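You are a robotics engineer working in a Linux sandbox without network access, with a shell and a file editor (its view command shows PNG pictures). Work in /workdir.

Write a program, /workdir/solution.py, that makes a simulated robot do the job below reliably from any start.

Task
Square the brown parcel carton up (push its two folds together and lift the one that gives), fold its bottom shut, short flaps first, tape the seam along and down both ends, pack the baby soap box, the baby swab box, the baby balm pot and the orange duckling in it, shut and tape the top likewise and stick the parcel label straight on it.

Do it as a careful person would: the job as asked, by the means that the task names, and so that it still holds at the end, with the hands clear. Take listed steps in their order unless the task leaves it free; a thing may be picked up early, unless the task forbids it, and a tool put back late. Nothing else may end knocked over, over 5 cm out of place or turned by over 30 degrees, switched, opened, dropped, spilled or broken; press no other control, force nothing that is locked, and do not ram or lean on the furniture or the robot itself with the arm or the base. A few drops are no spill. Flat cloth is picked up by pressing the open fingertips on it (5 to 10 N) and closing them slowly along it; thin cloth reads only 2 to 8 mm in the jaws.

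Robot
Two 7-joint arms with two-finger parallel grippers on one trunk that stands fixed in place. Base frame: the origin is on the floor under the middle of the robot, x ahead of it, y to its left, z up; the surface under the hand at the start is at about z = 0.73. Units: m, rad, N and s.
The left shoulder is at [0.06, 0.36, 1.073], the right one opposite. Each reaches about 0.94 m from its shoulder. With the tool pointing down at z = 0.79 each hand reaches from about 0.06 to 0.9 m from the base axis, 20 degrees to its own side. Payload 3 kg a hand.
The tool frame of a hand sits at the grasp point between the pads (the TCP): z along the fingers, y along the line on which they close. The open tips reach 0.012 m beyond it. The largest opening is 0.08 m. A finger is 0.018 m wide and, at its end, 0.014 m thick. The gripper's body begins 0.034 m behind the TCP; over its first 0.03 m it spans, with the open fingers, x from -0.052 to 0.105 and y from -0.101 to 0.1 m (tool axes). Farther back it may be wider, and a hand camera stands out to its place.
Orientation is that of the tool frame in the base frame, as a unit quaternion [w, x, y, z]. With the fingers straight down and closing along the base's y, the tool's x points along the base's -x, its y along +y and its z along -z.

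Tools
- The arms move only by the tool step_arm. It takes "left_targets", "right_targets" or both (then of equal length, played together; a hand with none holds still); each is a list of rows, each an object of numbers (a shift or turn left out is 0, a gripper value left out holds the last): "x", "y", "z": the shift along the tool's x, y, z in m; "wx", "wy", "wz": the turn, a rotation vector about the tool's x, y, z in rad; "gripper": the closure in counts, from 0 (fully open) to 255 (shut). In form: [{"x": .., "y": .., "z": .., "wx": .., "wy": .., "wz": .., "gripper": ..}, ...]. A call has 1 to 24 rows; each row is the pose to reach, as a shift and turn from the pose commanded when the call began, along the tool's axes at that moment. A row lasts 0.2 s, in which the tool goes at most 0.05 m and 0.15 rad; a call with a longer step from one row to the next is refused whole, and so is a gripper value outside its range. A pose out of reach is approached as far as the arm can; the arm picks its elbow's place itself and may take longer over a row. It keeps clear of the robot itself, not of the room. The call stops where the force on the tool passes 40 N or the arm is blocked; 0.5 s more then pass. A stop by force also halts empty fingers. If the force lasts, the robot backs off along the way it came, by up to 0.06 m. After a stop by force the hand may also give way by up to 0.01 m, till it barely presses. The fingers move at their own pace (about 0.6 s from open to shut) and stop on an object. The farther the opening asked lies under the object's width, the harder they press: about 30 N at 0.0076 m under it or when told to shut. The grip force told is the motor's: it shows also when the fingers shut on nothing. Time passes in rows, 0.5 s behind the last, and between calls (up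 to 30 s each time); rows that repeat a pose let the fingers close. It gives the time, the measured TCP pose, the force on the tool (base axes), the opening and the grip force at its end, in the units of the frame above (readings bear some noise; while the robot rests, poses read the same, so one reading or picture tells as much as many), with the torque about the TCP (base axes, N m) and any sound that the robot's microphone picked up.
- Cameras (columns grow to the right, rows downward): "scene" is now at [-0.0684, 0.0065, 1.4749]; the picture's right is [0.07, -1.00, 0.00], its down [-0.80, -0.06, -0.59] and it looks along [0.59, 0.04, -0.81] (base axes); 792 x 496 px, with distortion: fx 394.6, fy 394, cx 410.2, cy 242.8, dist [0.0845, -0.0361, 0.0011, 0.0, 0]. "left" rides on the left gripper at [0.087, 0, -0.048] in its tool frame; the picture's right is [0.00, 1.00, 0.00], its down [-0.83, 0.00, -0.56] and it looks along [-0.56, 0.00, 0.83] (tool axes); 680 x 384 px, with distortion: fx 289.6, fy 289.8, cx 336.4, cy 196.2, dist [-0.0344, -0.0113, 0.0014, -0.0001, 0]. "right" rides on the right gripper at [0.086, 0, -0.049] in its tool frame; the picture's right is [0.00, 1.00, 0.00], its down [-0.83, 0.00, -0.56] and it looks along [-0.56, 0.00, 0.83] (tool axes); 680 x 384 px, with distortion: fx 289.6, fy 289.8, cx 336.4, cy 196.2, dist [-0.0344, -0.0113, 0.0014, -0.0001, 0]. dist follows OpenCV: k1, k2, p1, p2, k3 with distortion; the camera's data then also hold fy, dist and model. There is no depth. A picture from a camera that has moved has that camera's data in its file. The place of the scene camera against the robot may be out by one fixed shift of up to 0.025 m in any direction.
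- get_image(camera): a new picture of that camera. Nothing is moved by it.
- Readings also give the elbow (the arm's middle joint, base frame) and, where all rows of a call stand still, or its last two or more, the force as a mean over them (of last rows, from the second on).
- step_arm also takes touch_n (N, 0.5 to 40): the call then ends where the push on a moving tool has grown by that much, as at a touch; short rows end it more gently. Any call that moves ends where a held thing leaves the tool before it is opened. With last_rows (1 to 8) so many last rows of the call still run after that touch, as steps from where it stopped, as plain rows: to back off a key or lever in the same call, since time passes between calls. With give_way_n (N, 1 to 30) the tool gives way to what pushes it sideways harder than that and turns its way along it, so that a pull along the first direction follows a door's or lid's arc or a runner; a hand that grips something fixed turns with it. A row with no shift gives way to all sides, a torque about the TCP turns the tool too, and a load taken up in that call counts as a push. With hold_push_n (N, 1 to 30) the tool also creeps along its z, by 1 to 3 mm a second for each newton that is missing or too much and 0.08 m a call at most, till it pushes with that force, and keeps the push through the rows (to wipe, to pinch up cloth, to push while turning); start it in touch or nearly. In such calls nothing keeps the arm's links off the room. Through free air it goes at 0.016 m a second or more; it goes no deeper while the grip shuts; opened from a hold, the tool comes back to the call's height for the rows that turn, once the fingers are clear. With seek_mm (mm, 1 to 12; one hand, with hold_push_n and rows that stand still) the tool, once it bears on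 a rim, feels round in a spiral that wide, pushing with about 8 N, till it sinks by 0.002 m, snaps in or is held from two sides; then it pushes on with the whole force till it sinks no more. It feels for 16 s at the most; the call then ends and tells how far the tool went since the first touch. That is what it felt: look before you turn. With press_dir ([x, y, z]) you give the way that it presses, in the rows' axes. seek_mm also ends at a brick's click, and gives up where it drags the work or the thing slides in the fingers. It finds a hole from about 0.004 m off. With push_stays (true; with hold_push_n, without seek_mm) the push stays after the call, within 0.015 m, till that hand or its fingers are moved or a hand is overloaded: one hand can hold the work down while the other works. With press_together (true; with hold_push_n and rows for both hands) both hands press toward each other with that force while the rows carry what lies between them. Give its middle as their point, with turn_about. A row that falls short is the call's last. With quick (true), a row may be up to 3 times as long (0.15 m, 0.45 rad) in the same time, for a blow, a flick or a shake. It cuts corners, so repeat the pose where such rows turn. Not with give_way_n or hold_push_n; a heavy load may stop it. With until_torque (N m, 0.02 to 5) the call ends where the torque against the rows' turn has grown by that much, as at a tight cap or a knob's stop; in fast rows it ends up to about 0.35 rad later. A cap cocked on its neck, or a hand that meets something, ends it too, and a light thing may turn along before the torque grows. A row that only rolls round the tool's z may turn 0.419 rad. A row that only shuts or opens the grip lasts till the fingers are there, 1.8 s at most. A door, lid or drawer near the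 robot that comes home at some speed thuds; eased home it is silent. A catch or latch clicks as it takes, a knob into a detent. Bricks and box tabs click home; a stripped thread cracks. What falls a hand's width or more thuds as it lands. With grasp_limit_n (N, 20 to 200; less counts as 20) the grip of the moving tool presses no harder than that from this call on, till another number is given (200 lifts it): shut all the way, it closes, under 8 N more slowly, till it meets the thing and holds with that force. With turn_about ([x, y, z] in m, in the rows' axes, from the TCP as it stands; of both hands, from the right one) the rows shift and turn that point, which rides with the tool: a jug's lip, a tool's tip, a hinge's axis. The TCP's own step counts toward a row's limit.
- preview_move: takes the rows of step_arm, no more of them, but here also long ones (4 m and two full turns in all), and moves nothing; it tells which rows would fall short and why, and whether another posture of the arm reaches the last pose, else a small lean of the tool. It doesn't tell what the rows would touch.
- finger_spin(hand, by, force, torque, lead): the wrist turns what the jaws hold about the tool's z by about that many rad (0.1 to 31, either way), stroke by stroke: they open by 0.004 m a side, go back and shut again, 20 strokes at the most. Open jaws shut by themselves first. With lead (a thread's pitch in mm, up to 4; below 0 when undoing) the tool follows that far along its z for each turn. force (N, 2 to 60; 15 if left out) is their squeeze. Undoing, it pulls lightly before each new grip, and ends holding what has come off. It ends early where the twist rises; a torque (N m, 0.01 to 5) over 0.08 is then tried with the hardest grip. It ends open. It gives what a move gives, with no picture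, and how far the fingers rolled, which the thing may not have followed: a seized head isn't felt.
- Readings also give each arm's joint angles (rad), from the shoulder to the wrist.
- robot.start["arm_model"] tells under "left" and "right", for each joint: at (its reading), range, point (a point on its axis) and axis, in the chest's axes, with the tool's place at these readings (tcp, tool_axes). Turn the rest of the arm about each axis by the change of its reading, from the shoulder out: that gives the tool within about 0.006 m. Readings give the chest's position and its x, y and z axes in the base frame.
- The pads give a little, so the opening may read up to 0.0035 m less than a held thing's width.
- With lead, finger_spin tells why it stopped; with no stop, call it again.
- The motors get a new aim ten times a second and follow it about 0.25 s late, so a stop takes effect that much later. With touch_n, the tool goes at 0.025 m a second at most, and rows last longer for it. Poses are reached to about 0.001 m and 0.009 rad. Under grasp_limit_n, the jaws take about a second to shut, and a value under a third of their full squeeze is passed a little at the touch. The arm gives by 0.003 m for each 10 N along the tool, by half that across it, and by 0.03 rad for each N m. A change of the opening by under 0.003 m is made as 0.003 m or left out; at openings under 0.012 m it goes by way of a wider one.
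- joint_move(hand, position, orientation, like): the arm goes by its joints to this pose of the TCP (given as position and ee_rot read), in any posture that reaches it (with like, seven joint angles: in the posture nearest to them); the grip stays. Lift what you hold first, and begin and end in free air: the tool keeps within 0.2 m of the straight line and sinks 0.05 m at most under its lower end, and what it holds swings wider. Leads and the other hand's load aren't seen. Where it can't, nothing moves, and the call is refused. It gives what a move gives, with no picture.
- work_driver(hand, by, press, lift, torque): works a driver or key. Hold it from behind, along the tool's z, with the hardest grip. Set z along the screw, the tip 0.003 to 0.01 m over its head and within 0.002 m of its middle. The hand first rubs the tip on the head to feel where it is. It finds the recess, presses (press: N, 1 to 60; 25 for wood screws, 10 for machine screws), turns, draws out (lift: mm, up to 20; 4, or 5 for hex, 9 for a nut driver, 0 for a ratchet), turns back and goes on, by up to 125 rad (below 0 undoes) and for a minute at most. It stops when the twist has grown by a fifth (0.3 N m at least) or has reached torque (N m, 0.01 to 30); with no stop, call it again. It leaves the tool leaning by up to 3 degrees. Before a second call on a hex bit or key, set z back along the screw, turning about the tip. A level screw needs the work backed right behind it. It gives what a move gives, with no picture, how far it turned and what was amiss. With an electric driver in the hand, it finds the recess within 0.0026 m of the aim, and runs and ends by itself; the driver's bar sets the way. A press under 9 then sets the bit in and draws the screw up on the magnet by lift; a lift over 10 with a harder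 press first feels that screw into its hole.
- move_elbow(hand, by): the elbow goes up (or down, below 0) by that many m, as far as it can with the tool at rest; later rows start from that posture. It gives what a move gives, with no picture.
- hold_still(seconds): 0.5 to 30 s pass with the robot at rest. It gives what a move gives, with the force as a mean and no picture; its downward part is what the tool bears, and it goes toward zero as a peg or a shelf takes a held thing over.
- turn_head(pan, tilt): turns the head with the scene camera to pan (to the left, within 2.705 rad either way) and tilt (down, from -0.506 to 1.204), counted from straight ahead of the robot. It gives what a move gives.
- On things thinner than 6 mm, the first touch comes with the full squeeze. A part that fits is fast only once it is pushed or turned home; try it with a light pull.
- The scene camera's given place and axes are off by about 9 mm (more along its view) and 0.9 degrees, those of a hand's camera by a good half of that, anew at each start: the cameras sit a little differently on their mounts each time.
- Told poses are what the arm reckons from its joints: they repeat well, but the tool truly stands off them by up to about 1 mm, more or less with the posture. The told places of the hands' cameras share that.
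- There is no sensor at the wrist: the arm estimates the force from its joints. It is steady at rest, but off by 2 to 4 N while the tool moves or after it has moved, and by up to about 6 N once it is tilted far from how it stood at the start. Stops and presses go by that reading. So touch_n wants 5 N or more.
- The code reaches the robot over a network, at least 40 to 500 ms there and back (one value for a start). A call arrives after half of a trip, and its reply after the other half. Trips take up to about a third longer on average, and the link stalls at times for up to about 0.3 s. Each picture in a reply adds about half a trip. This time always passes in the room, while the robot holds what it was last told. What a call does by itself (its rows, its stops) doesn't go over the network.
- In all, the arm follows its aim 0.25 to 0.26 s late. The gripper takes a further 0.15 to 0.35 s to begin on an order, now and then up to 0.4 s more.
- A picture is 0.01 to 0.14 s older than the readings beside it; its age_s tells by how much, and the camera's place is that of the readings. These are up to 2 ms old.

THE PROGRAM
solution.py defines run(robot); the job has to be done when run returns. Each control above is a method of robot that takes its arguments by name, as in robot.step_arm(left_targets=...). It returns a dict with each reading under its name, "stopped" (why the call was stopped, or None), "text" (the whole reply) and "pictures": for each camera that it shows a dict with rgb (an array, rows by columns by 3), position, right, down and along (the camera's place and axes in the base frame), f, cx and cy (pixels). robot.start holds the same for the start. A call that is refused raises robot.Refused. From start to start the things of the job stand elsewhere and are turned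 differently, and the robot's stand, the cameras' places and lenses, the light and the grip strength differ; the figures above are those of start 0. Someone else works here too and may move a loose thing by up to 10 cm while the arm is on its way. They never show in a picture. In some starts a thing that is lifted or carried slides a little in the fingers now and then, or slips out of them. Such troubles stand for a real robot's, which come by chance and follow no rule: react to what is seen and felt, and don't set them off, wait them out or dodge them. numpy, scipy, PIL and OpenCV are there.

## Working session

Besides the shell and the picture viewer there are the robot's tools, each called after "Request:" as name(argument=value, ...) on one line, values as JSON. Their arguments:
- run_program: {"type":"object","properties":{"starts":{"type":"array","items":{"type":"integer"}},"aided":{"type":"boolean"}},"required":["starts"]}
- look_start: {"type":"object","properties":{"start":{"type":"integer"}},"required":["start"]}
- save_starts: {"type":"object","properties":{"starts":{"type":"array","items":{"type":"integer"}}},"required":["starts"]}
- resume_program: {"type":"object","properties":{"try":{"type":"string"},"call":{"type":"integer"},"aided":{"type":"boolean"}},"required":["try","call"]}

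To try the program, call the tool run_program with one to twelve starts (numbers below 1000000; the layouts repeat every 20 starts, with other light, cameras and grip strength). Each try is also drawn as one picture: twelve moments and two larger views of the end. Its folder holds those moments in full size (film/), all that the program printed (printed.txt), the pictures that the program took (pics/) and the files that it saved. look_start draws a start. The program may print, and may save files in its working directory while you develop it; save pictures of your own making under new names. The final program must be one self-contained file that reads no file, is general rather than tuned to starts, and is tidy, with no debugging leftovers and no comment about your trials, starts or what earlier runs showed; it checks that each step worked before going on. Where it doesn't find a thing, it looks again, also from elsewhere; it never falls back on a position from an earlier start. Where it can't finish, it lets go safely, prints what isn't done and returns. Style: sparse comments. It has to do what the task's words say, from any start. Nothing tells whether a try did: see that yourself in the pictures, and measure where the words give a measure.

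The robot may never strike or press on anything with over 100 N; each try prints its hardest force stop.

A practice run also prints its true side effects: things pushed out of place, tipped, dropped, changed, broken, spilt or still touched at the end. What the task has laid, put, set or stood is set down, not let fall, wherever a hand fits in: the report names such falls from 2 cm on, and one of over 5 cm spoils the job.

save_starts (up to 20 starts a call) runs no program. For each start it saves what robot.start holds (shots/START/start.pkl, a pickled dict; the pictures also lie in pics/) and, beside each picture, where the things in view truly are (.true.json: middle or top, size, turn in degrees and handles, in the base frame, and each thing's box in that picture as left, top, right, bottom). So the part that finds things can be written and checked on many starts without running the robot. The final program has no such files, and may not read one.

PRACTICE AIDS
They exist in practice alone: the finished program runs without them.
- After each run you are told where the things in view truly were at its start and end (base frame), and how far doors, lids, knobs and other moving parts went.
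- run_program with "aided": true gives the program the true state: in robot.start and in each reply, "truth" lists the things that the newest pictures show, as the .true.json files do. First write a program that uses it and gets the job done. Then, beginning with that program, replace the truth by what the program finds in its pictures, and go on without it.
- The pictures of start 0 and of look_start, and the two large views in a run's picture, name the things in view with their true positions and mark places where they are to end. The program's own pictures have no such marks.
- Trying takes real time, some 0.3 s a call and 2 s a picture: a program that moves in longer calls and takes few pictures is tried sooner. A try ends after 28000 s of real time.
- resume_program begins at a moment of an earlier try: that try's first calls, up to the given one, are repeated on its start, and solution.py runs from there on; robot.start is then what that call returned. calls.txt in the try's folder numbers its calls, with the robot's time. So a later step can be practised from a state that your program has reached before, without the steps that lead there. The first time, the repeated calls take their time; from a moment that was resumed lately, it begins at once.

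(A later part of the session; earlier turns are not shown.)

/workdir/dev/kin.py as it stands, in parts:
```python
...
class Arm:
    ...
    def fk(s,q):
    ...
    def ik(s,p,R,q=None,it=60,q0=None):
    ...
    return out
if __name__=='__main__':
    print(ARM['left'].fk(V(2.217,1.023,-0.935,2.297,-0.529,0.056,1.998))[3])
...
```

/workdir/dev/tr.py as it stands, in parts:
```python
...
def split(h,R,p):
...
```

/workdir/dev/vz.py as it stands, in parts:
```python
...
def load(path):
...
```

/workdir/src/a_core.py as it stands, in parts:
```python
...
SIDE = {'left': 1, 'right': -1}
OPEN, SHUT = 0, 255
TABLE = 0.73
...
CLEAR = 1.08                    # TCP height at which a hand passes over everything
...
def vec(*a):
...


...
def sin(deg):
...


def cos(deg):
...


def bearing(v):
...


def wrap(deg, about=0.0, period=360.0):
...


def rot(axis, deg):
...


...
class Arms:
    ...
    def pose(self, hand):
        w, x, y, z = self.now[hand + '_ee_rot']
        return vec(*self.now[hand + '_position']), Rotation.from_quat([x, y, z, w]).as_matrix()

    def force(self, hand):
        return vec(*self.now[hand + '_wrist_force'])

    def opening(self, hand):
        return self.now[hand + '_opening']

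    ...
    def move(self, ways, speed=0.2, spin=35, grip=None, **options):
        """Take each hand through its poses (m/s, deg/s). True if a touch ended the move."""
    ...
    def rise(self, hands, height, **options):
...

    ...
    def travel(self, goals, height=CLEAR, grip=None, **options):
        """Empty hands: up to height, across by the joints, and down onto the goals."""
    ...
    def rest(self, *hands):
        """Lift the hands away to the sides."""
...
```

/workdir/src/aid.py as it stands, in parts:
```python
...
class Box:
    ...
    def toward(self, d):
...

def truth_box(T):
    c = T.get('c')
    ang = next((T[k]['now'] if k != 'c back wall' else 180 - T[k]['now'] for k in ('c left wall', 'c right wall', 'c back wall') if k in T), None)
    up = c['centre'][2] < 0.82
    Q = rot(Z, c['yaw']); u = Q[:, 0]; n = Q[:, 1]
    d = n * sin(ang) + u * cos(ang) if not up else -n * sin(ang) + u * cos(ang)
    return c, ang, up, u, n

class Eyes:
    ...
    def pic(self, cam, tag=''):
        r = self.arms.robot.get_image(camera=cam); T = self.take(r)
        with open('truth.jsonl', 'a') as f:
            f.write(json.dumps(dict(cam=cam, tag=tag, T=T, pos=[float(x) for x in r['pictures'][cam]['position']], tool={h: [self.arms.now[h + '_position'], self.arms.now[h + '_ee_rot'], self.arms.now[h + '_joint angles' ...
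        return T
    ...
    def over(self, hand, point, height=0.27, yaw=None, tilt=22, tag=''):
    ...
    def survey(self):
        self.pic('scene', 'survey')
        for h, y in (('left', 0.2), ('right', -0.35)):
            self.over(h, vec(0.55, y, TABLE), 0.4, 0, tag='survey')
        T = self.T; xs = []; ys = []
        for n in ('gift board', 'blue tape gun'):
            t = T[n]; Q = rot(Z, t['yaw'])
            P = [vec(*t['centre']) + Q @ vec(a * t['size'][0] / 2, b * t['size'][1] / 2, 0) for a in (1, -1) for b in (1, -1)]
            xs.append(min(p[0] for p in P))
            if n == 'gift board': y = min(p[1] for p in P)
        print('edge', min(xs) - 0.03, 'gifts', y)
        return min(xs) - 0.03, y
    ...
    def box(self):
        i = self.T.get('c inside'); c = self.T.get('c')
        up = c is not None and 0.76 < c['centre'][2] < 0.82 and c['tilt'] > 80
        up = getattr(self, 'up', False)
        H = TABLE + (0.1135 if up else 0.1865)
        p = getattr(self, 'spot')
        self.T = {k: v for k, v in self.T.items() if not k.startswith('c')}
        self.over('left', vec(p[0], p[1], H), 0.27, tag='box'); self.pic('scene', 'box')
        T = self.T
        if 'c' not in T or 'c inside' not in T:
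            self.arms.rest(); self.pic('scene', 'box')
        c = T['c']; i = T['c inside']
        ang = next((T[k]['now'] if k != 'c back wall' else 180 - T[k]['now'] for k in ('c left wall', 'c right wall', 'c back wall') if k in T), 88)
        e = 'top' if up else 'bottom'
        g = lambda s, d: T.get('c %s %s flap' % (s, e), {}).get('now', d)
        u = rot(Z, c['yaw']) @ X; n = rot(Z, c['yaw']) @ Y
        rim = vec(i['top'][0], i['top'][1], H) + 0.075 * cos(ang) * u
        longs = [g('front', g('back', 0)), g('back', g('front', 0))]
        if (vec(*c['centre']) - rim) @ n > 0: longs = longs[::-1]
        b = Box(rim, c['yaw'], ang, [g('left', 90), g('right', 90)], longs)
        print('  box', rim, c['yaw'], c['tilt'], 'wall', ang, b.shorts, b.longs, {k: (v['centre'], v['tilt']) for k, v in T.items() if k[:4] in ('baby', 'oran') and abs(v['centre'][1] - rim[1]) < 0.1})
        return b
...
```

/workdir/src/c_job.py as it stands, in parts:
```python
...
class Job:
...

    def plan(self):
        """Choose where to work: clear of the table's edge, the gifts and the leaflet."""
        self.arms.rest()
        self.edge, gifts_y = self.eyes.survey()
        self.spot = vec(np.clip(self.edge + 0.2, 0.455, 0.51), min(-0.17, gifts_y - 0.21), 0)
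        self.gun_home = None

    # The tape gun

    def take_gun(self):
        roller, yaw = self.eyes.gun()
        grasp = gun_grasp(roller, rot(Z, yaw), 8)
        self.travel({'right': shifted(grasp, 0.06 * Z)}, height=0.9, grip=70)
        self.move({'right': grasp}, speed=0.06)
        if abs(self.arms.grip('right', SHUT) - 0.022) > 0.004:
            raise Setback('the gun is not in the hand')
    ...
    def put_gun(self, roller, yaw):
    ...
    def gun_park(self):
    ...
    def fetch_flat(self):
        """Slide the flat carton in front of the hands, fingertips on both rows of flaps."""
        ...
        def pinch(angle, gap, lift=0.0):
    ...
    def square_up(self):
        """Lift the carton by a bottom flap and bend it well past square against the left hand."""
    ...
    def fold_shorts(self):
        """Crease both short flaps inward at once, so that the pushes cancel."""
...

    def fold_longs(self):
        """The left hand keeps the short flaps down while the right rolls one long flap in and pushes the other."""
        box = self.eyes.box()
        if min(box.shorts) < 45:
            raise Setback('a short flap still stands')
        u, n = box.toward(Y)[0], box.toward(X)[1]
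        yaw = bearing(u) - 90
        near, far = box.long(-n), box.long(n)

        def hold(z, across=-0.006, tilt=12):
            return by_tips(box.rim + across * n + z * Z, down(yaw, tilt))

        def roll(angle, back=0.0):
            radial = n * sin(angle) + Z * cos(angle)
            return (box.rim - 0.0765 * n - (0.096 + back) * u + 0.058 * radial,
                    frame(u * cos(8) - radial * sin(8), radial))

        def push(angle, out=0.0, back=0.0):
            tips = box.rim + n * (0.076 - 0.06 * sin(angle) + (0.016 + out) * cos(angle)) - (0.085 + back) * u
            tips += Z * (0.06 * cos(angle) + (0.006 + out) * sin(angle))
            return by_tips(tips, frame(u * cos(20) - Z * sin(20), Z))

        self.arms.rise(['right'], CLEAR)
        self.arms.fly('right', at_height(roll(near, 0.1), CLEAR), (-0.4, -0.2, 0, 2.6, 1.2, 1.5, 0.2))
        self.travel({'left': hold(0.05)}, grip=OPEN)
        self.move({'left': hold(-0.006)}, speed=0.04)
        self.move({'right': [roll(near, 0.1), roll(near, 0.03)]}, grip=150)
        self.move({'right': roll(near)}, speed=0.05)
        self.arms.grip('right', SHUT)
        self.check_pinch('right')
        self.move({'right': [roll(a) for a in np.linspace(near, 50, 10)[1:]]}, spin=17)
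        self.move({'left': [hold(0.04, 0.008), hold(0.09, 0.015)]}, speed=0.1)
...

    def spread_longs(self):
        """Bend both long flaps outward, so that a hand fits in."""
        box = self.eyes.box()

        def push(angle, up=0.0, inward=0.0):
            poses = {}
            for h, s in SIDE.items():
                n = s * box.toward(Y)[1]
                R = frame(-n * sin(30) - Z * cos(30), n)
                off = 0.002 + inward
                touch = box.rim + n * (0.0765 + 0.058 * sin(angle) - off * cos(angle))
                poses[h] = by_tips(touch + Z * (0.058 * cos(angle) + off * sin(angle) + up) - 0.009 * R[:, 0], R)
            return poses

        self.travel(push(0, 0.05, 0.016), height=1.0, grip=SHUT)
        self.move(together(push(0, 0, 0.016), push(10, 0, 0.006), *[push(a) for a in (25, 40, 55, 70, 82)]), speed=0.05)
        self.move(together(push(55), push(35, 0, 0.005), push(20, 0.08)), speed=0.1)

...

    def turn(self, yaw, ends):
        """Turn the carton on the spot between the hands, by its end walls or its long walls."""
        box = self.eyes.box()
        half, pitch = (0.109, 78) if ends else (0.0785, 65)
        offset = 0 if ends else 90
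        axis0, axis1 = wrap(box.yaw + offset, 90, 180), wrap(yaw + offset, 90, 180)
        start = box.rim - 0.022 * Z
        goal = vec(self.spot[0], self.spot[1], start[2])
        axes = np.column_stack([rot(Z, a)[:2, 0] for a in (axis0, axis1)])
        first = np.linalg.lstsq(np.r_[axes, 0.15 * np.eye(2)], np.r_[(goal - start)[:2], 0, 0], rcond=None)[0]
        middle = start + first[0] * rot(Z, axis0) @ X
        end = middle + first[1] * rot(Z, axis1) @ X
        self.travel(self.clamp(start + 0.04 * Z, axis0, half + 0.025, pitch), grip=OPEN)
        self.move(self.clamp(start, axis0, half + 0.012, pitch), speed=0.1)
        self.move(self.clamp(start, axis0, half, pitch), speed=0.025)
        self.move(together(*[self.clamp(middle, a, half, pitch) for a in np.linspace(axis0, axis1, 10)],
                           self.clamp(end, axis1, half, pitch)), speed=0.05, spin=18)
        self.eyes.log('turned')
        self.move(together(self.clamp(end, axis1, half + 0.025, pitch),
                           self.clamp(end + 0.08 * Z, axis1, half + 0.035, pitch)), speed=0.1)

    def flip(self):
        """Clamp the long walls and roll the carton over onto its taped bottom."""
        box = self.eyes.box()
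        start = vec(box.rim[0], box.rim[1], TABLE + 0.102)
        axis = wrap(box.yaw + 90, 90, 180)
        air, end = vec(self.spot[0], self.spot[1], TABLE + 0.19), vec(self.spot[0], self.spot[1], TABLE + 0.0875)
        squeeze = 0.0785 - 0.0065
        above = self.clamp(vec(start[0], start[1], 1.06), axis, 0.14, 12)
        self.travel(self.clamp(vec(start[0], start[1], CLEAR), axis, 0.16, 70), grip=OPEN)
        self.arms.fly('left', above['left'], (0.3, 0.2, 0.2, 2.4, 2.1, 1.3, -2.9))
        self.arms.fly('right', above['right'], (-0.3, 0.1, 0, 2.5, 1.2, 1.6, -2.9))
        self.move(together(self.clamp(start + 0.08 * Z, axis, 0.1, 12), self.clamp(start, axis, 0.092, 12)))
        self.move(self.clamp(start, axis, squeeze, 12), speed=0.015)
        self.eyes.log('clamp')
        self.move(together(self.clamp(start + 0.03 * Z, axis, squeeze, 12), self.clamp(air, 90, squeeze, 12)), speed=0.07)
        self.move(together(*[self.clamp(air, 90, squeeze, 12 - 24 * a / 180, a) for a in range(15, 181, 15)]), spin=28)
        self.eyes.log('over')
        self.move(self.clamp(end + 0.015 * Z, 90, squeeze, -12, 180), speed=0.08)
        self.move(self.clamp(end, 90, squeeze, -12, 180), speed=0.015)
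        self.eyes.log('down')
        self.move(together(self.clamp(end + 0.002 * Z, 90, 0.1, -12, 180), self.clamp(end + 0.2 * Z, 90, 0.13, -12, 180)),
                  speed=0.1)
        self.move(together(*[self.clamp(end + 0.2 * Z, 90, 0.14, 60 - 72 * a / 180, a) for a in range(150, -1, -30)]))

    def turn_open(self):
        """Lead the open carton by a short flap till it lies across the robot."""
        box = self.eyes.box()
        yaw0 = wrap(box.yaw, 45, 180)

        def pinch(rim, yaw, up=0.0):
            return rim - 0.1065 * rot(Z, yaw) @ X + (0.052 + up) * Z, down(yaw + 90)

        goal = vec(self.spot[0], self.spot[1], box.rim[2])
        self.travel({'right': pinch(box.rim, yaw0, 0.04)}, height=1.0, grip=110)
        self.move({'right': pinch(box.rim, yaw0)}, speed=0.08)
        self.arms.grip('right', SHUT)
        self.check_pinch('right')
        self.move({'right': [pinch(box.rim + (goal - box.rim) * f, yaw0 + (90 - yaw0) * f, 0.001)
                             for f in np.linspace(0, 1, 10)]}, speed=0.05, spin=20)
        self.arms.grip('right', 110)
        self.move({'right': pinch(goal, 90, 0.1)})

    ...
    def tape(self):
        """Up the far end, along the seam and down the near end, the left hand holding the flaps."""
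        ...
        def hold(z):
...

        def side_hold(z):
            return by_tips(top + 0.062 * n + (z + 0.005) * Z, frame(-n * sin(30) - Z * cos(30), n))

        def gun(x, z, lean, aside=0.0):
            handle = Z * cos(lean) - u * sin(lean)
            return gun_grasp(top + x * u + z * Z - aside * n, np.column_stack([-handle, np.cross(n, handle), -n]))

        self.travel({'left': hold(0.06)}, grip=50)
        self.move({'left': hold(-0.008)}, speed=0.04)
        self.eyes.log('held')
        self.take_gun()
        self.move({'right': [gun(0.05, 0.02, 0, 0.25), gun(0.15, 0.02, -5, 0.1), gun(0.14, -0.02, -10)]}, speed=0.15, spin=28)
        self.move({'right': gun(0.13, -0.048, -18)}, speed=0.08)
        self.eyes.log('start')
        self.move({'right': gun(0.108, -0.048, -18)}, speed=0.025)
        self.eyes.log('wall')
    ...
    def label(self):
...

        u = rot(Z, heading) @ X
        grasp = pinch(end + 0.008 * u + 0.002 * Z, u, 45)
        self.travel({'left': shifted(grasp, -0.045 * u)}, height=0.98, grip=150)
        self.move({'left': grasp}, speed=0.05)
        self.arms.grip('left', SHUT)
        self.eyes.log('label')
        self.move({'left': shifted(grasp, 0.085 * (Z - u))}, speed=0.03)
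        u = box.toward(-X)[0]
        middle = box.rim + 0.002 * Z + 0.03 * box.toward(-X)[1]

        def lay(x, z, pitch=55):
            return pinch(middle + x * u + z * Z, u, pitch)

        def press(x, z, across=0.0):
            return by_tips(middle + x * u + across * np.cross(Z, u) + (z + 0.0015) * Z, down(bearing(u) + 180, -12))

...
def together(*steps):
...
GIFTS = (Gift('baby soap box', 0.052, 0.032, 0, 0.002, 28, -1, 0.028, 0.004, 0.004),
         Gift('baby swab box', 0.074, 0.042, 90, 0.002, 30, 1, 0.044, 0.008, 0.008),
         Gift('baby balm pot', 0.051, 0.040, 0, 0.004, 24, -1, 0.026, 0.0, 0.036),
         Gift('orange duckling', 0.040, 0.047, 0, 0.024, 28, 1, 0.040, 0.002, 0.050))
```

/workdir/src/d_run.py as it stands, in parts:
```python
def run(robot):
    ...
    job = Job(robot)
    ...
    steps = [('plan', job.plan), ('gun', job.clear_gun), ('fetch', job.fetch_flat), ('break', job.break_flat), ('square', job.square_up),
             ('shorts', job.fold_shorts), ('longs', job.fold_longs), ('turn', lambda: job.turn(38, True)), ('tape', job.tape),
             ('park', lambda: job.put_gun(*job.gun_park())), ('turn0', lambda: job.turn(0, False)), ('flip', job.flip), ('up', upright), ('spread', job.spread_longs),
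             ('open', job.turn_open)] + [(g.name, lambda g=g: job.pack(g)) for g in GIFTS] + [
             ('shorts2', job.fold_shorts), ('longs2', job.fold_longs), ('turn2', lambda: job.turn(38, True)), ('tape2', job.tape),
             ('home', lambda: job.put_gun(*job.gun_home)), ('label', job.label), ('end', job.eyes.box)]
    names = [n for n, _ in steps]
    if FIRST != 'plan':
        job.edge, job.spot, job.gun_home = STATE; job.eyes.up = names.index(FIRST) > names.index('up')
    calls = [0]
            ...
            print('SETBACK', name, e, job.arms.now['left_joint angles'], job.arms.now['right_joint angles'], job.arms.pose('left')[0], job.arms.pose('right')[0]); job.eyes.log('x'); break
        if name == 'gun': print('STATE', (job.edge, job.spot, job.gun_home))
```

```bash
cd /workdir; cat > dev/spots.py <<'E'
import json,glob,numpy as np
for s in range(20):
    T={}
    for f in glob.glob(f'shots/{s}/pics/*.true.json'):
        j=json.load(open(f)); j=j if isinstance(j,list) else j.get('things',j)
        for t in j: T[t['name']]=t
    def corners(t):
        a=np.radians(t['yaw']); Q=np.array([[np.cos(a),-np.sin(a)],[np.sin(a),np.cos(a)]])
        return np.array([np.array(t['centre'][:2])+Q@[i*t['size'][0]/2,j*t['size'][1]/2] for i in(1,-1) for j in(1,-1)])
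    g=lambda n:(T[n]['centre'][:2],T[n]['yaw']) if n in T else None
    b=corners(T['gift board']); 
    f=corners(T['label feeder']) if 'label feeder' in T else np.zeros((1,2))
    print(s,'board',g('gift board'),'ymin %.3f xmin %.3f'%(b[:,1].min(),b[:,0].min()),'feed',g('label feeder'),'ymin %.2f'%f[:,1].min(),'c',g('brown parcel carton'),'gun',g('blue tape gun'),'leaf',g('parcel leaflet'))
E
python3 dev/spots.py
```

```text
0 board ([0.395, 0.267], 149.0) ymin 0.128 xmin 0.259 feed ([0.652, 0.277], -103.0) ymin 0.21 c ([0.424, -0.065], -23.0) gun None leaf None
1 board ([0.408, 0.042], -135.0) ymin -0.099 xmin 0.267 feed ([0.642, 0.081], -96.0) ymin 0.02 c ([0.42, -0.332], -24.0) gun ([0.422, -0.579], -1.0) leaf None
2 board ([0.571, 0.189], -59.0) ymin 0.053 xmin 0.432 feed ([0.836, 0.048], -84.0) ymin -0.02 c ([0.546, -0.271], 28.0) gun None leaf NoneTraceback (most recent call last):
  File "/workdir/dev/spots.py", line 11, in <module>
    b=corners(T['gift board']);
              ~^^^^^^^^^^^^^^
KeyError: 'gift board'
```

```bash
cd /workdir; cat dev/lay.py | head -30; sed -i "s/    b=corners(T\['gift board'\]); /    if 'gift board' not in T: print(s,'no board',[ (n,g(n)) for n in T if n[:4] in ('baby','brow') and 'flap' not in n and 'wall' not in n]); continue\n    b=corners(T['gift board'])/" dev/spots.py; python3 dev/spots.py
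```

```text
import json,glob,cv2,numpy as np,pickle
S=330
def px(p): return (int(200-(p[1]+0.05)*S*0.95+20),int(250-(p[0]-0.22)*S*0.95))
G=np.full((4*260,5*440,3),255,np.uint8)
for s in range(20):
    T={}
    for f in glob.glob(f'shots/{s}/pics/*.true.json'):
        d=json.load(open(f))
        for t in (d if isinstance(d,list) else d['things']): T[t['name']]=t
    im=np.full((260,440,3),255,np.uint8)
    for x in np.arange(0.3,1.0,0.1): cv2.line(im,px((x,0.7)),px((x,-0.8)),(230,230,230))
    for y in np.arange(-0.7,0.7,0.1): cv2.line(im,px((0.2,y)),px((1,y)),(230,230,230) if abs(y)>0.01 else (150,150,150))
    def rect(c,yaw,x0,x1,y0,y1,col):
        a=np.radians(yaw);u=np.array([np.cos(a),np.sin(a)]);v=np.array([-u[1],u[0]])
        cv2.polylines(im,[np.array([px(np.array(c[:2])+u*i+v*j) for i,j in((x0,y0),(x1,y0),(x1,y1),(x0,y1))])],True,col,1)
    row=[]
    for n,t in T.items():
        if n=='brown parcel carton': rect(t['centre'],t['yaw'],-0.105,0.255,-0.13,0.13,(0,80,160)); row.append(('c',t['centre'][:2],t['yaw']))
        elif 'centre' in t and 'size' in t:
            rect(t['centre'],t['yaw'],-t['size'][0]/2,t['size'][0]/2,-t['size'][1]/2,t['size'][1]/2,(200,0,0) if 'gun' in n else (0,0,0))
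            if n in('blue tape gun','gift board','label feeder'): row.append((n[:6],t['centre'][:2],t['yaw']))
    cv2.putText(im,str(s),(5,20),0,0.7,(0,0,255),2)
    cv2.rectangle(im,(0,0),(439,259),(0,0,0))
    G[s//5*260:s//5*260+260,s%5*440:s%5*440+440]=im
    print(s,sorted(row),[n for n in T if 'leaf' in n and print(T[n])])
cv2.imwrite('/tmp/a.png',G)
0 board ([0.395, 0.267], 149.0) ymin 0.128 xmin 0.259 feed ([0.652, 0.277], -103.0) ymin 0.21 c ([0.424, -0.065], -23.0) gun None leaf None
1 board ([0.408, 0.042], -135.0) ymin -0.099 xmin 0.267 feed ([0.642, 0.081], -96.0) ymin 0.02 c ([0.42, -0.332], -24.0) gun ([0.422, -0.579], -1.0) leaf None
2 board ([0.571, 0.189], -59.0) ymin 0.053 xmin 0.432 feed ([0.836, 0.048], -84.0) ymin -0.02 c ([0.546, -0.271], 28.0) gun None leaf NoneTraceback (most recent call last):
  File "/workdir/dev/spots.py", line 11, in <module>
    if 'gift board' not in T: print(s,'no board',[ (n,g(n)) for n in T if n[:4] in ('baby','brow') and 'flap' not in n and 'wall' not in n]); continue
                                                      ~^^^
  File "/workdir/dev/spots.py", line 10, in <lambda>
    g=lambda n:(T[n]['centre'][:2],T[n]['yaw']) if n in T else None
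                ~~~~^^^^^^^^^^
KeyError: 'centre'
```

```bash
cd /workdir; sed -i "s/if n in T else None/if n in T and 'centre' in T[n] else None/" dev/spots.py; python3 dev/spots.py
```

```text
0 board ([0.395, 0.267], 149.0) ymin 0.128 xmin 0.259 feed ([0.652, 0.277], -103.0) ymin 0.21 c ([0.424, -0.065], -23.0) gun None leaf None
1 board ([0.408, 0.042], -135.0) ymin -0.099 xmin 0.267 feed ([0.642, 0.081], -96.0) ymin 0.02 c ([0.42, -0.332], -24.0) gun ([0.422, -0.579], -1.0) leaf None
2 board ([0.571, 0.189], -59.0) ymin 0.053 xmin 0.432 feed ([0.836, 0.048], -84.0) ymin -0.02 c ([0.546, -0.271], 28.0) gun None leaf None
3 no board [('brown parcel carton', ([0.449, -0.151], 6.0)), ('baby soap box', ([0.328, 0.264], 49.0)), ('brown parcel carton inside', None), ('baby swab box', ([0.462, 0.3], 59.0)), ('baby balm pot', ([0.4, 0.213], -35.0))]
4 board ([0.503, 0.221], 179.0) ymin 0.114 xmin 0.406 feed ([0.723, 0.197], -92.0) ymin 0.13 c ([0.494, -0.246], 9.0) gun ([0.539, -0.478], 0.0) leaf None
5 board ([0.409, 0.203], -122.0) ymin 0.067 xmin 0.270 feed ([0.638, 0.182], -76.0) ymin 0.11 c ([0.363, -0.131], 0.0) gun None leaf None
6 board ([0.503, 0.303], -142.0) ymin 0.162 xmin 0.363 feed None ymin 0.00 c ([0.532, -0.016], -10.0) gun None leaf None
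7 board ([0.441, 0.174], -51.0) ymin 0.034 xmin 0.300 feed None ymin 0.00 c ([0.432, -0.179], 21.0) gun ([0.497, -0.474], 18.0) leaf None
8 board ([0.444, 0.132], 68.0) ymin 0.005 xmin 0.311 feed None ymin 0.00 c ([0.467, -0.281], -15.0) gun ([0.504, -0.521], -26.0) leaf None
9 board ([0.398, 0.237], -80.0) ymin 0.125 xmin 0.278 feed ([0.615, 0.233], -87.0) ymin 0.17 c ([0.401, -0.064], -32.0) gun None leaf ([0.85, -0.068], -81.0)
10 board ([0.554, 0.087], -156.0) ymin -0.048 xmin 0.425 feed ([0.76, 0.091], -88.0) ymin 0.03 c ([0.549, -0.197], 11.0) gun None leaf None
11 board ([0.416, 0.177], -120.0) ymin 0.042 xmin 0.278 feed ([0.649, 0.164], -110.0) ymin 0.09 c None gun ([0.461, -0.536], -3.0) leaf ([0.825, -0.217], -107.0)
12 board ([0.432, 0.267], -157.0) ymin 0.133 xmin 0.304 feed ([0.734, 0.146], -100.0) ymin 0.08 c ([0.473, -0.128], 40.0) gun ([0.47, -0.471], 16.0) leaf None
13 no board [('baby soap box', ([0.452, 0.323], -102.0)), ('brown parcel carton inside', None), ('baby swab box', ([0.354, 0.225], -92.0)), ('baby balm pot', ([0.364, 0.331], 174.0))]
14 board ([0.506, 0.275], 46.0) ymin 0.134 xmin 0.364 feed None ymin 0.00 c ([0.563, -0.013], 9.0) gun None leaf None
15 board ([0.501, 0.105], -61.0) ymin -0.029 xmin 0.363 feed ([0.771, 0.171], -65.0) ymin 0.09 c ([0.494, -0.199], -15.0) gun ([0.565, -0.462], -15.0) leaf None
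16 no board [('brown parcel carton', ([0.476, -0.196], -10.0)), ('baby soap box', ([0.514, 0.284], -81.0)), ('brown parcel carton inside', None), ('baby swab box', ([0.457, 0.157], -71.0)), ('baby balm pot', ([0.43, 0.261], -165.0))]
17 board ([0.451, 0.25], -85.0) ymin 0.146 xmin 0.338 feed ([0.736, 0.338], -54.0) ymin 0.25 c ([0.496, -0.028], -39.0) gun ([0.578, -0.358], 3.0) leaf ([0.903, -0.002], -99.0)
18 board ([0.433, 0.155], 101.0) ymin 0.042 xmin 0.312 feed ([0.654, 0.266], -118.0) ymin 0.19 c ([0.43, -0.16], -18.0) gun ([0.455, -0.414], -7.0) leaf None
19 board ([0.457, 0.307], -79.0) ymin 0.194 xmin 0.336 feed None ymin 0.00 c ([0.496, -0.112], 0.0) gun ([0.467, -0.401], -7.0) leaf None
```

```bash
cd /workdir; cat > dev/dry.py <<'E'
"""dry run: reach of every pose of the job for a given spot"""
import sys,pickle,numpy as np
from types import SimpleNamespace as NS
K={}; exec(open('/workdir/dev/kin.py').read().split("if __name__")[0],K)
exec(open('/workdir/src/a_core.py').read()); exec(open('/workdir/src/c_job.py').read())
exec(open('/workdir/src/aid.py').read().split('def truth_box')[0])
class Mock:
    class Refused(Exception): pass
    def __init__(s):
        s.q={h:K['ARM'][h].at.copy() for h in SIDE}; s.P={h:K['ARM'][h].fk(s.q[h])[:2] for h in SIDE}; s.start=s.reply(); s.worst={}
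    def reply(s):
        r=dict(text='',stopped=None,time_s=0)
        for h in SIDE:
            x,y,z,w=Rotation.from_matrix(s.P[h][1]).as_quat()
            r.update({h+'_position':list(s.P[h][0]),h+'_ee_rot':[w,x,y,z],h+'_joint angles':list(s.q[h]),h+'_opening':0.0035,h+'_wrist_force':[0,0,0]})
        return r
    def go(s,h,p,R,q,it):
        q,e,m,P=K['ARM'][h].ik(p,R,q,it); s.q[h]=q; s.P[h]=(p,R)
        d=np.linalg.norm(P[5]-P[1]); w=s.worst.setdefault(h,dict(e=(0,),m=(9,),d=(0,),s=(9,)))
        if e>w['e'][0]: w['e']=(round(e,3),p.round(2).tolist())
        if m<w['m'][0]: w['m']=(round(m,2),q.round(1).tolist())
        if d>w['d'][0]: w['d']=(round(d,3),p.round(2).tolist())
        if abs(q[5])<w['s'][0]: w['s']=(round(abs(q[5]),2),)
    def step_arm(s,left_targets=None,right_targets=None,**k):
        for h,rows in (('left',left_targets),('right',right_targets)):
            p,R=s.P[h]
            for r in rows or []:
                g=lambda *k:vec(*[r.get(c,0) for c in k])
                s.go(h,p+R@g('x','y','z'),R@Rotation.from_rotvec(g('wx','wy','wz')).as_matrix(),s.q[h],12)
        return s.reply()
    def joint_move(s,hand,position,orientation,like):
        w,x,y,z=orientation; s.go(hand,vec(*position),Rotation.from_quat([x,y,z,w]).as_matrix(),vec(*like),60); return s.reply()
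    def hold_still(s,seconds): return s.reply()
class Eyes:
    def __init__(s,arms): pass
    def log(s,t): pass
    def box(s): return s.b
    def flat(s): return s.f
    def gun(s): return s.g
    def gift(s,g): return NS(place=s.gp,yaw=20)
    def label(s): return s.l
def test(x,y,only=None):
    R=Mock(); J=Job(R); E=J.eyes; J.edge=x-0.2 if x<0.51 else 0.38; J.spot=vec(x,y,0); J.gun_home=(vec(x+0.15,y-0.3,0.759),0); J.flip_spot=vec(x,y-0.04,0)
    E.g=J.gun_park(); E.gp=vec(x,y+0.35,0.738); E.l=(vec(x+0.22,y+0.3,0.805),10)
    def B(up,yaw,s=60,l=0): E.b=Box(vec(x,y,0.8435 if up else 0.9165),yaw,90,[s,s],[l,l])
    def F(a): E.f=NS(fold=vec(max(0.28,J.edge),y,0),u=X,yaw=0,angle=a)
    J.check_pinch=lambda h:None
    grip=J.arms.grip; W=[0.022]
    J.arms.grip=lambda h,v,limit=200:W[0]
    def pack(g): W[0]=g.width; B(1,90,0,-39); J.pack(g); W[0]=0.022
    steps=[('fetch',lambda:(F(2),J.fetch_flat())),('break',J.break_flat),('square',lambda:(F(22),J.square_up())),('shorts',lambda:(B(0,90),J.fold_shorts())),('longs',J.fold_longs),
      ('turn',lambda:J.turn(38,True)),('tape',lambda:(B(0,38,60,50),J.tape())),('turn0',lambda:J.turn(0,False)),('flip',lambda:(B(0,0),J.flip())),('spread',lambda:(B(1,0),J.spread_longs())),('open',J.turn_open)]+[(g.name,lambda g=g:pack(g)) for g in GIFTS]+[
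      ('shorts2',J.fold_shorts),('longs2',lambda:(B(1,90,60,-39),J.fold_longs())),('turn2',lambda:J.turn(38,True)),('tape2',lambda:(B(1,38,60,50),J.tape())),('label',J.label)]
    print('SPOT',x,y)
    for n,f in steps:
        if only and n not in only: continue
        J.arms.rest(); R.worst={}; f()
        for h,w in R.worst.items():
            o=[(k,w[k]) for k,bad in (('e',w['e'][0]>0.002),('m',w['m'][0]<0.2),('d',w['d'][0]>0.70),('s',w['s'][0]<0.15)) if bad]
            if o: print('  ',n,h,str(o).replace('np.float64',''))
for x,y in eval(sys.argv[1]): test(x,y,sys.argv[2:])
E
time python3 dev/dry.py "[(0.477,-0.17),(0.51,-0.21),(0.455,-0.26)]"
```

```text
SPOT 0.477 -0.17
   fetch right [('s', ((0.12),))]
   square right [('e', ((0.06), [0.47, -0.32, 0.81])), ('m', ((0.0), [0.1, -0.1, -0.3, 2.6, 0.9, 1.0, -3.6]))]
   turn right [('e', ((0.035), [0.36, -0.26, 0.91])), ('m', ((0.0), [0.2, -0.3, 0.2, 3.0, 0.5, 0.2, -0.7]))]
   tape left [('s', ((0.0),))]
   tape right [('d', ((0.718), [0.7, -0.32, 1.12])), ('s', ((0.08),))]
   turn0 left [('s', ((0.02),))]
   open right [('m', ((0.16), [0.4, -0.2, 0.1, 2.9, 0.0, 0.5, -1.5]))]
   turn2 right [('e', ((0.046), [0.35, -0.27, 0.9])), ('m', ((0.0), [0.3, -0.2, 0.2, 3.0, 0.9, 0.1, -1.0])), ('s', ((0.0),))]
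   tape2 left [('s', ((0.01),))]
   tape2 right [('d', ((0.71), [0.7, -0.32, 1.05])), ('s', ((0.08),))]
   label left [('m', ((0.01), [0.3, 0.6, 0.4, 1.7, 0.6, 1.1, -3.6]))]
   label right [('m', ((0.11), [0.4, -0.2, 0.1, 2.9, 0.2, 0.2, -0.4])), ('s', ((0.09),))]
SPOT 0.51 -0.21
   square right [('e', ((0.023), [0.57, -0.36, 0.92])), ('m', ((0.0), [-0.6, 0.2, 0.4, 2.2, 0.8, 1.1, -3.6]))]
   turn right [('m', ((0.03), [0.1, -0.5, 0.1, 3.0, 0.3, 0.5, -0.8]))]
   tape left [('s', ((0.08),))]
   tape right [('e', ((0.045), [0.73, -0.36, 1.12])), ('d', ((0.719), [0.71, -0.15, 1.1]))]
   turn0 left [('s', ((0.09),))]
   baby soap box left [('d', ((0.709), [0.49, -0.21, 1.0]))]
   turn2 right [('m', ((0.01), [0.1, -0.4, 0.1, 3.0, 0.5, 0.3, -0.9])), ('s', ((0.04),))]
   tape2 left [('s', ((0.0),))]
   tape2 right [('e', ((1.441), [0.31, -0.37, 0.93])), ('m', ((0.0), [0.1, 1.6, 0.6, 0.1, 0.6, 2.2, 1.5])), ('d', ((0.719), [0.69, -0.41, 1.01])), ('s', ((0.14),))]
   label left [('m', ((0.09), [0.4, 0.7, 0.4, 1.5, 0.5, 1.2, -3.6]))]
   label right [('m', ((0.17), [0.3, -0.2, 0.0, 2.9, 0.3, 0.2, -0.6])), ('s', ((0.12),))]
SPOT 0.455 -0.26
   fetch right [('s', ((0.13),))]
   square right [('e', ((0.053), [0.47, -0.41, 0.85])), ('m', ((0.0), [-0.2, -0.0, -0.2, 2.5, 0.8, 1.2, -3.6]))]
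   longs left [('d', ((0.705), [0.45, -0.26, 1.08]))]
   turn right [('e', ((0.101), [0.34, -0.35, 0.91])), ('m', ((0.0), [-0.0, -0.4, 0.1, 3.0, 0.5, 0.4, -1.3]))]
   tape left [('s', ((0.13),))]
   tape right [('e', ((1.365), [0.25, -0.42, 1.03])), ('m', ((0.0), [-0.3, 1.4, 0.2, 0.1, 1.0, 2.5, 1.4])), ('d', ((0.719), [0.67, -0.41, 1.12])), ('s', ((0.12),))]
   turn0 left [('s', ((0.13),))]
   open right [('m', ((0.01), [0.2, -0.4, -0.0, 3.0, -0.0, 0.5, -1.6]))]
   baby soap box left [('d', ((0.71), [0.44, -0.26, 1.0]))]
   baby balm pot left [('d', ((0.701), [0.44, -0.26, 1.0]))]
   longs2 left [('d', ((0.705), [0.45, -0.26, 1.08]))]
   turn2 right [('e', ((0.112), [0.33, -0.36, 0.9])), ('m', ((0.0), [0.2, -0.1, 0.1, 3.0, 1.3, 0.1, -1.6])), ('s', ((0.07),))]
   tape2 left [('s', ((0.01),))]
   tape2 right [('d', ((0.714), [0.67, -0.41, 1.05]))]
   label left [('m', ((0.14), [0.4, 0.8, 0.5, 1.5, 0.5, 1.0, -3.5]))]
   label right [('e', ((0.022), [0.38, -0.28, 0.9])), ('m', ((0.0), [0.2, -0.6, 0.0, 3.0, 0.2, 0.5, -0.6])), ('s', ((0.09),))]
real	0m27.768s
user	0m27.150s
sys	0m0.133s
```

```bash
cd /workdir; python3 - <<'E'
s=open('src/c_job.py').read()
a=s.index("    def plan(self)"); b=s.index("    # The tape gun")
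s=s[:a]+'''    def plan(self):
        """Choose where to work: at the right arm's best reach, as far left as the gifts allow."""
        self.arms.rest()
        self.edge, board = self.eyes.survey()
        for azimuth in np.arange(24.5, 5, -1):
            self.spot = vec(0.06, -0.36, 0) + 0.46 * rot(Z, azimuth) @ X
            if np.linalg.norm(board[:, :2] - self.spot[:2], axis=1).min() > 0.15:
                break
        self.tape_yaw = azimuth + 13.5
        self.flip_spot = vec(self.spot[0], min(self.spot[1], board[:, 1].min() - 0.2), 0)
        self.gun_home = None

'''+s[b:]
a=s.index("    def fold_longs"); b=s.index("    def spread_longs")
t=s[a:b].replace("'left'","'L'").replace("'right'","'left'").replace("'L'","'right'")
t=t.replace("The left hand keeps the short flaps down while the right rolls","The right hand keeps the short flaps down while the left rolls")
t=t.replace("u, n = box.toward(Y)[0], box.toward(X)[1]\n        yaw = bearing(u) - 90","u, n = box.toward(-Y)[0], box.toward(X)[1]\n        yaw = bearing(n)")
t=t.replace("(-0.4, -0.2, 0, 2.6, 1.2, 1.5, 0.2)","(0.4, -0.1, 0, 2.4, 1.8, 1.2, -0.5)")
s=s[:a]+t+s[b:]
a=s.index("    def turn(self"); b=s.index("    def flip(self")
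s=s[:a]+'''    def turn(self, yaw, spot, squeeze=0.002):
        """Slide and turn the carton between the hands, held by its long walls."""
        box = self.eyes.box()
        axis0, axis1 = wrap(box.yaw + 90, 130, 180), wrap(yaw + 90, 130, 180)
        start = box.rim - 0.022 * Z
        end = vec(spot[0], spot[1], start[2])

        def clamp(f, gap, lift=0.0):
            return self.clamp(start + (end - start) * f + lift * Z, axis0 + (axis1 - axis0) * f, 0.0785 + gap, 72)

        self.travel(clamp(0, 0.025, 0.04), height=box.rim[2] + 0.08, grip=OPEN)
        self.move(clamp(0, 0.012), speed=0.1)
        self.move(clamp(0, -squeeze), speed=0.025)
        self.move(together(*[clamp(f, -squeeze) for f in np.linspace(0.1, 1, 10)]), speed=0.05, spin=18)
        self.eyes.log('turned')
        self.move(together(clamp(1, 0.02), clamp(1, 0.03, 0.08)), speed=0.1)

'''+s[b:]
s=s.replace("air, end = vec(self.spot[0], self.spot[1], TABLE + 0.19), vec(self.spot[0], self.spot[1], TABLE + 0.0875)","air, end = self.flip_spot + (TABLE + 0.19) * Z, self.flip_spot + (TABLE + 0.0875) * Z")
s=s.replace("""        self.travel(self.clamp(vec(start[0], start[1], CLEAR), axis, 0.16, 70), grip=OPEN)
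""","""        self.arms.rise(SIDE, 1.06)
""")
s=s.replace("self.clamp(start, axis, 0.092, 12)))","self.clamp(start, axis, 0.092, 12)), grip=OPEN)")
s=s.replace("yaw0 = wrap(box.yaw, 45, 180)","yaw0 = wrap(box.yaw, -45, 180)").replace("return rim - 0.1065 * rot(Z, yaw) @ X + (0.052","return rim + 0.1065 * rot(Z, yaw) @ X + (0.052").replace("(90 - yaw0) * f","(-90 - yaw0) * f").replace("pinch(goal, 90, 0.1)","pinch(goal, -90, 0.1)")
s=s.replace("self.travel({'left': hold(0.06)}, grip=50)","self.travel({'left': hold(0.06)}, height=top[2] + 0.09, grip=50)")
s=s.replace("""        u = box.toward(-X)[0]
        middle""","""        u = box.toward(-Y)[0]
        middle""")
open('src/c_job.py','w').write(s)

s=open('src/aid.py').read()
s=s.replace("if n == 'gift board': y = min(p[1] for p in P)","if n == 'gift board': y = np.array([vec(*t['centre']) + Q @ vec(a * t['size'][0] / 2, b * t['size'][1] / 2, 0) for a in np.linspace(-1, 1, 21) for b in np.linspace(-1, 1, 21)])")
s=s.replace("print('edge', min(xs) - 0.03, 'gifts', y)","print('edge', min(xs) - 0.03, 'gifts', y[:, 1].min())")
s=s.replace("self.over('left', vec(p[0], p[1], H), 0.27, tag='box'); self.pic('scene', 'box')","self.over('right', vec(p[0], p[1], H), 0.27, tag='box'); self.pic('scene', 'box')")
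open('src/aid.py','w').write(s)

s=open('src/d_run.py').read()
s=s.replace("job.turn(38, True)","job.turn(job.tape_yaw, job.spot)").replace("job.turn(0, False)","job.turn(0, job.flip_spot, 0.004)")
s=s.replace("('home', lambda: job.put_gun(*job.gun_home)), ('label', job.label),","('park2', lambda: job.put_gun(*job.gun_park())), ('turn3', lambda: job.turn(90, vec(job.spot[0], max(job.spot[1], job.gun_home[0][1] + 0.28), 0), 0.004)), ('label', job.label), ('home', lambda: (job.take_gun(), job.put_gun(*job.gun_home))),")
s=s.replace("job.edge, job.spot, job.gun_home = STATE","job.edge, job.spot, job.gun_home, job.tape_yaw, job.flip_spot = STATE").replace("(job.edge, job.spot, job.gun_home))","(job.edge, job.spot, job.gun_home, job.tape_yaw, job.flip_spot))")
open('src/d_run.py','w').write(s)

s=open('dev/dry.py').read()
s=s.replace("def test(x,y,only=None):\n","def test(b,r,az,only=None):\n    x,y=0.06+r*cos(b),-0.36+r*sin(b); az+=b\n").replace("J.turn(38,True)","J.turn(az,J.spot)").replace("J.turn(0,False)","J.turn(0,J.flip_spot)").replace("B(0,38,","B(0,az,").replace("B(1,38,","B(1,az,")
s=s.replace("('label',J.label)","('turn3',lambda:J.turn(90,J.spot)),('label',lambda:(B(1,90),J.label()))").replace("for x,y in eval(sys.argv[1]): test(x,y,sys.argv[2:])","for a in eval(sys.argv[1]): test(*a,sys.argv[2:])").replace("print('SPOT',x,y)","print('SPOT',b,r,round(az-b),'%.3f %.3f'%(x,y))")
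s=s.replace("for n,f in steps:\n        if only and n not in only: continue\n","for n,f in steps:\n        if only and n not in only: continue\n        B(0,90)\n" if 0 else "for n,f in steps:\n        if only and n not in only: continue\n")
open('dev/dry.py','w').write(s)
E
echo '(0.277,array([0.477,-0.17,0.]),(array([0.6009,-0.4678,0.759]),-7.0),38,array([0.477,-0.17,0.]))' > st19
python3 dev/dry.py "[(24.5,0.46,13.5),(13,0.46,13.5)]"; python3 dev/dry.py "[(24.5,r,a) for r in (0.44,0.46,0.48) for a in (0,13.5,25,40)]" tape tape2 | grep -v left
```

```text
SPOT 24.5 0.46 14 0.479 -0.169
   fetch right [('s', ((0.12),))]
   square right [('e', ((0.06), [0.47, -0.32, 0.81])), ('m', ((0.0), [0.1, -0.1, -0.3, 2.6, 0.9, 1.0, -3.6]))]
   tape left [('s', ((0.0),))]
   tape right [('d', ((0.719), [0.7, -0.32, 1.12])), ('s', ((0.09),))]
   turn2 left [('s', ((0.08),))]
   tape2 left [('s', ((0.01),))]
   tape2 right [('d', ((0.711), [0.7, -0.32, 1.05])), ('s', ((0.09),))]
   turn3 left [('s', ((0.05),))]
   label left [('m', ((0.07), [0.6, 0.4, 0.4, 2.1, 1.4, 0.3, -3.6]))]
SPOT 13 0.46 14 0.508 -0.257
   square right [('e', ((0.044), [0.5, -0.41, 0.88])), ('m', ((0.0), [-0.4, 0.0, 0.0, 2.4, 0.8, 1.2, -3.6]))]
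   tape left [('s', ((0.14),))]
   tape right [('d', ((0.719), [0.69, -0.44, 1.12]))]
   baby soap box left [('e', ((0.025), [0.49, -0.26, 1.0])), ('d', ((0.718), [0.49, -0.26, 0.85]))]
   baby balm pot left [('e', ((0.012), [0.49, -0.26, 1.0])), ('d', ((0.719), [0.49, -0.26, 0.94]))]
   tape2 left [('s', ((0.02),))]
   tape2 right [('d', ((0.711), [0.69, -0.44, 1.05]))]
SPOT 24.5 0.44 0 0.460 -0.178
   tape right [('e', ((0.021), [0.22, -0.29, 1.0])), ('m', ((0.0), [-0.5, -0.7, -0.1, 3.0, 0.8, 1.9, -0.3])), ('s', ((0.09),))]
   tape2 right [('e', ((0.02), [0.22, -0.29, 0.96])), ('m', ((0.0), [-0.4, -0.4, -0.1, 3.0, 0.8, 1.7, -0.4])), ('s', ((0.09),))]
SPOT 24.5 0.44 14 0.460 -0.178
   tape right [('d', ((0.707), [0.68, -0.32, 1.12])), ('s', ((0.09),))]
   tape2 right [('s', ((0.09),))]
SPOT 24.5 0.44 25 0.460 -0.178
   tape right [('e', ((0.041), [0.7, -0.28, 1.12])), ('m', ((0.17), [-0.2, 1.3, 1.0, 0.3, 0.3, 2.4, 1.4])), ('d', ((0.719), [0.68, -0.14, 1.12])), ('s', ((0.09),))]
   tape2 right [('e', ((0.03), [0.7, -0.28, 1.05])), ('m', ((0.15), [-0.2, 1.4, 0.8, 0.3, 0.3, 2.4, 1.3])), ('d', ((0.719), [0.69, -0.2, 1.04])), ('s', ((0.09),))]
SPOT 24.5 0.44 40 0.460 -0.178
   tape right [('e', ((0.089), [0.72, -0.21, 1.12])), ('d', ((0.719), [0.64, -0.04, 1.12])), ('s', ((0.09),))]
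   tape2 right [('e', ((1.551), [0.37, -0.36, 0.99])), ('m', ((0.0), [0.3, 1.5, 0.7, 0.1, 0.5, 2.4, 1.4])), ('d', ((0.719), [0.66, -0.33, 1.09])), ('s', ((0.05),))]
SPOT 24.5 0.46 0 0.479 -0.169
   tape right [('e', ((0.007), [0.24, -0.28, 1.0])), ('m', ((0.0), [-0.5, -0.6, -0.1, 3.0, 0.9, 1.8, -0.4])), ('s', ((0.09),))]
   tape2 right [('e', ((0.003), [0.24, -0.28, 0.96])), ('m', ((0.0), [-0.4, -0.3, -0.1, 3.0, 0.9, 1.6, -0.6])), ('s', ((0.09),))]
SPOT 24.5 0.46 14 0.479 -0.169
   tape right [('d', ((0.719), [0.7, -0.32, 1.12])), ('s', ((0.09),))]
   tape2 right [('d', ((0.711), [0.7, -0.32, 1.05])), ('s', ((0.09),))]
SPOT 24.5 0.46 25 0.479 -0.169
   tape right [('e', ((0.058), [0.72, -0.27, 1.12])), ('d', ((0.719), [0.67, -0.07, 1.1])), ('s', ((0.09),))]
   tape2 right [('e', ((1.42), [0.32, -0.35, 0.98])), ('m', ((0.0), [0.2, 1.6, 0.6, 0.1, 0.6, 2.3, 1.5])), ('d', ((0.719), [0.61, -0.36, 1.09])), ('s', ((0.05),))]
SPOT 24.5 0.46 40 0.479 -0.169
   tape right [('e', ((1.531), [0.38, -0.38, 1.06])), ('m', ((0.0), [0.4, 1.5, 0.7, 0.1, 0.5, 2.5, 1.6])), ('d', ((0.719), [0.57, -0.32, 1.15])), ('s', ((0.02),))]
   tape2 right [('e', ((0.096), [0.74, -0.2, 1.05])), ('m', ((0.08), [0.1, 1.4, 1.1, 0.2, 0.0, 2.3, 1.4])), ('d', ((0.719), [0.61, -0.01, 1.02])), ('s', ((0.09),))]
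SPOT 24.5 0.48 0 0.497 -0.161
   tape right [('m', ((0.02), [-0.4, -0.6, -0.1, 3.0, 0.9, 1.8, -0.4])), ('s', ((0.09),))]
   tape2 right [('m', ((0.03), [-0.4, -0.3, -0.1, 3.0, 0.9, 1.6, -0.6])), ('s', ((0.09),))]
SPOT 24.5 0.48 14 0.497 -0.161
   tape right [('e', ((1.036), [0.34, -0.28, 1.08])), ('m', ((0.0), [0.1, 1.5, 0.5, 0.1, 0.8, 2.2, 1.7])), ('d', ((0.719), [0.71, -0.12, 1.12])), ('s', ((0.09),))]
   tape2 right [('e', ((0.005), [0.72, -0.31, 1.05])), ('d', ((0.719), [0.72, -0.28, 1.05])), ('s', ((0.09),))]
SPOT 24.5 0.48 25 0.497 -0.161
   tape right [('e', ((1.48), [0.33, -0.35, 1.02])), ('m', ((0.0), [0.3, 1.5, 0.7, 0.1, 0.6, 2.3, 1.7])), ('d', ((0.719), [0.66, -0.36, 1.16])), ('s', ((0.09),))]
   tape2 right [('e', ((0.062), [0.74, -0.26, 1.05])), ('d', ((0.719), [0.74, -0.26, 1.05])), ('s', ((0.09),))]
SPOT 24.5 0.48 40 0.497 -0.161
   tape right [('e', ((0.139), [0.76, -0.19, 1.12])), ('m', ((0.08), [0.3, 1.4, 0.8, 0.2, 0.4, 2.3, 1.5])), ('d', ((0.719), [0.59, 0.03, 1.03])), ('s', ((0.09),))]
   tape2 right [('e', ((0.118), [0.76, -0.19, 1.05])), ('m', ((0.0), [0.3, 1.5, 0.8, 0.1, 0.4, 2.3, 1.4])), ('d', ((0.719), [0.59, 0.03, 0.96])), ('s', ((0.09),))]
```

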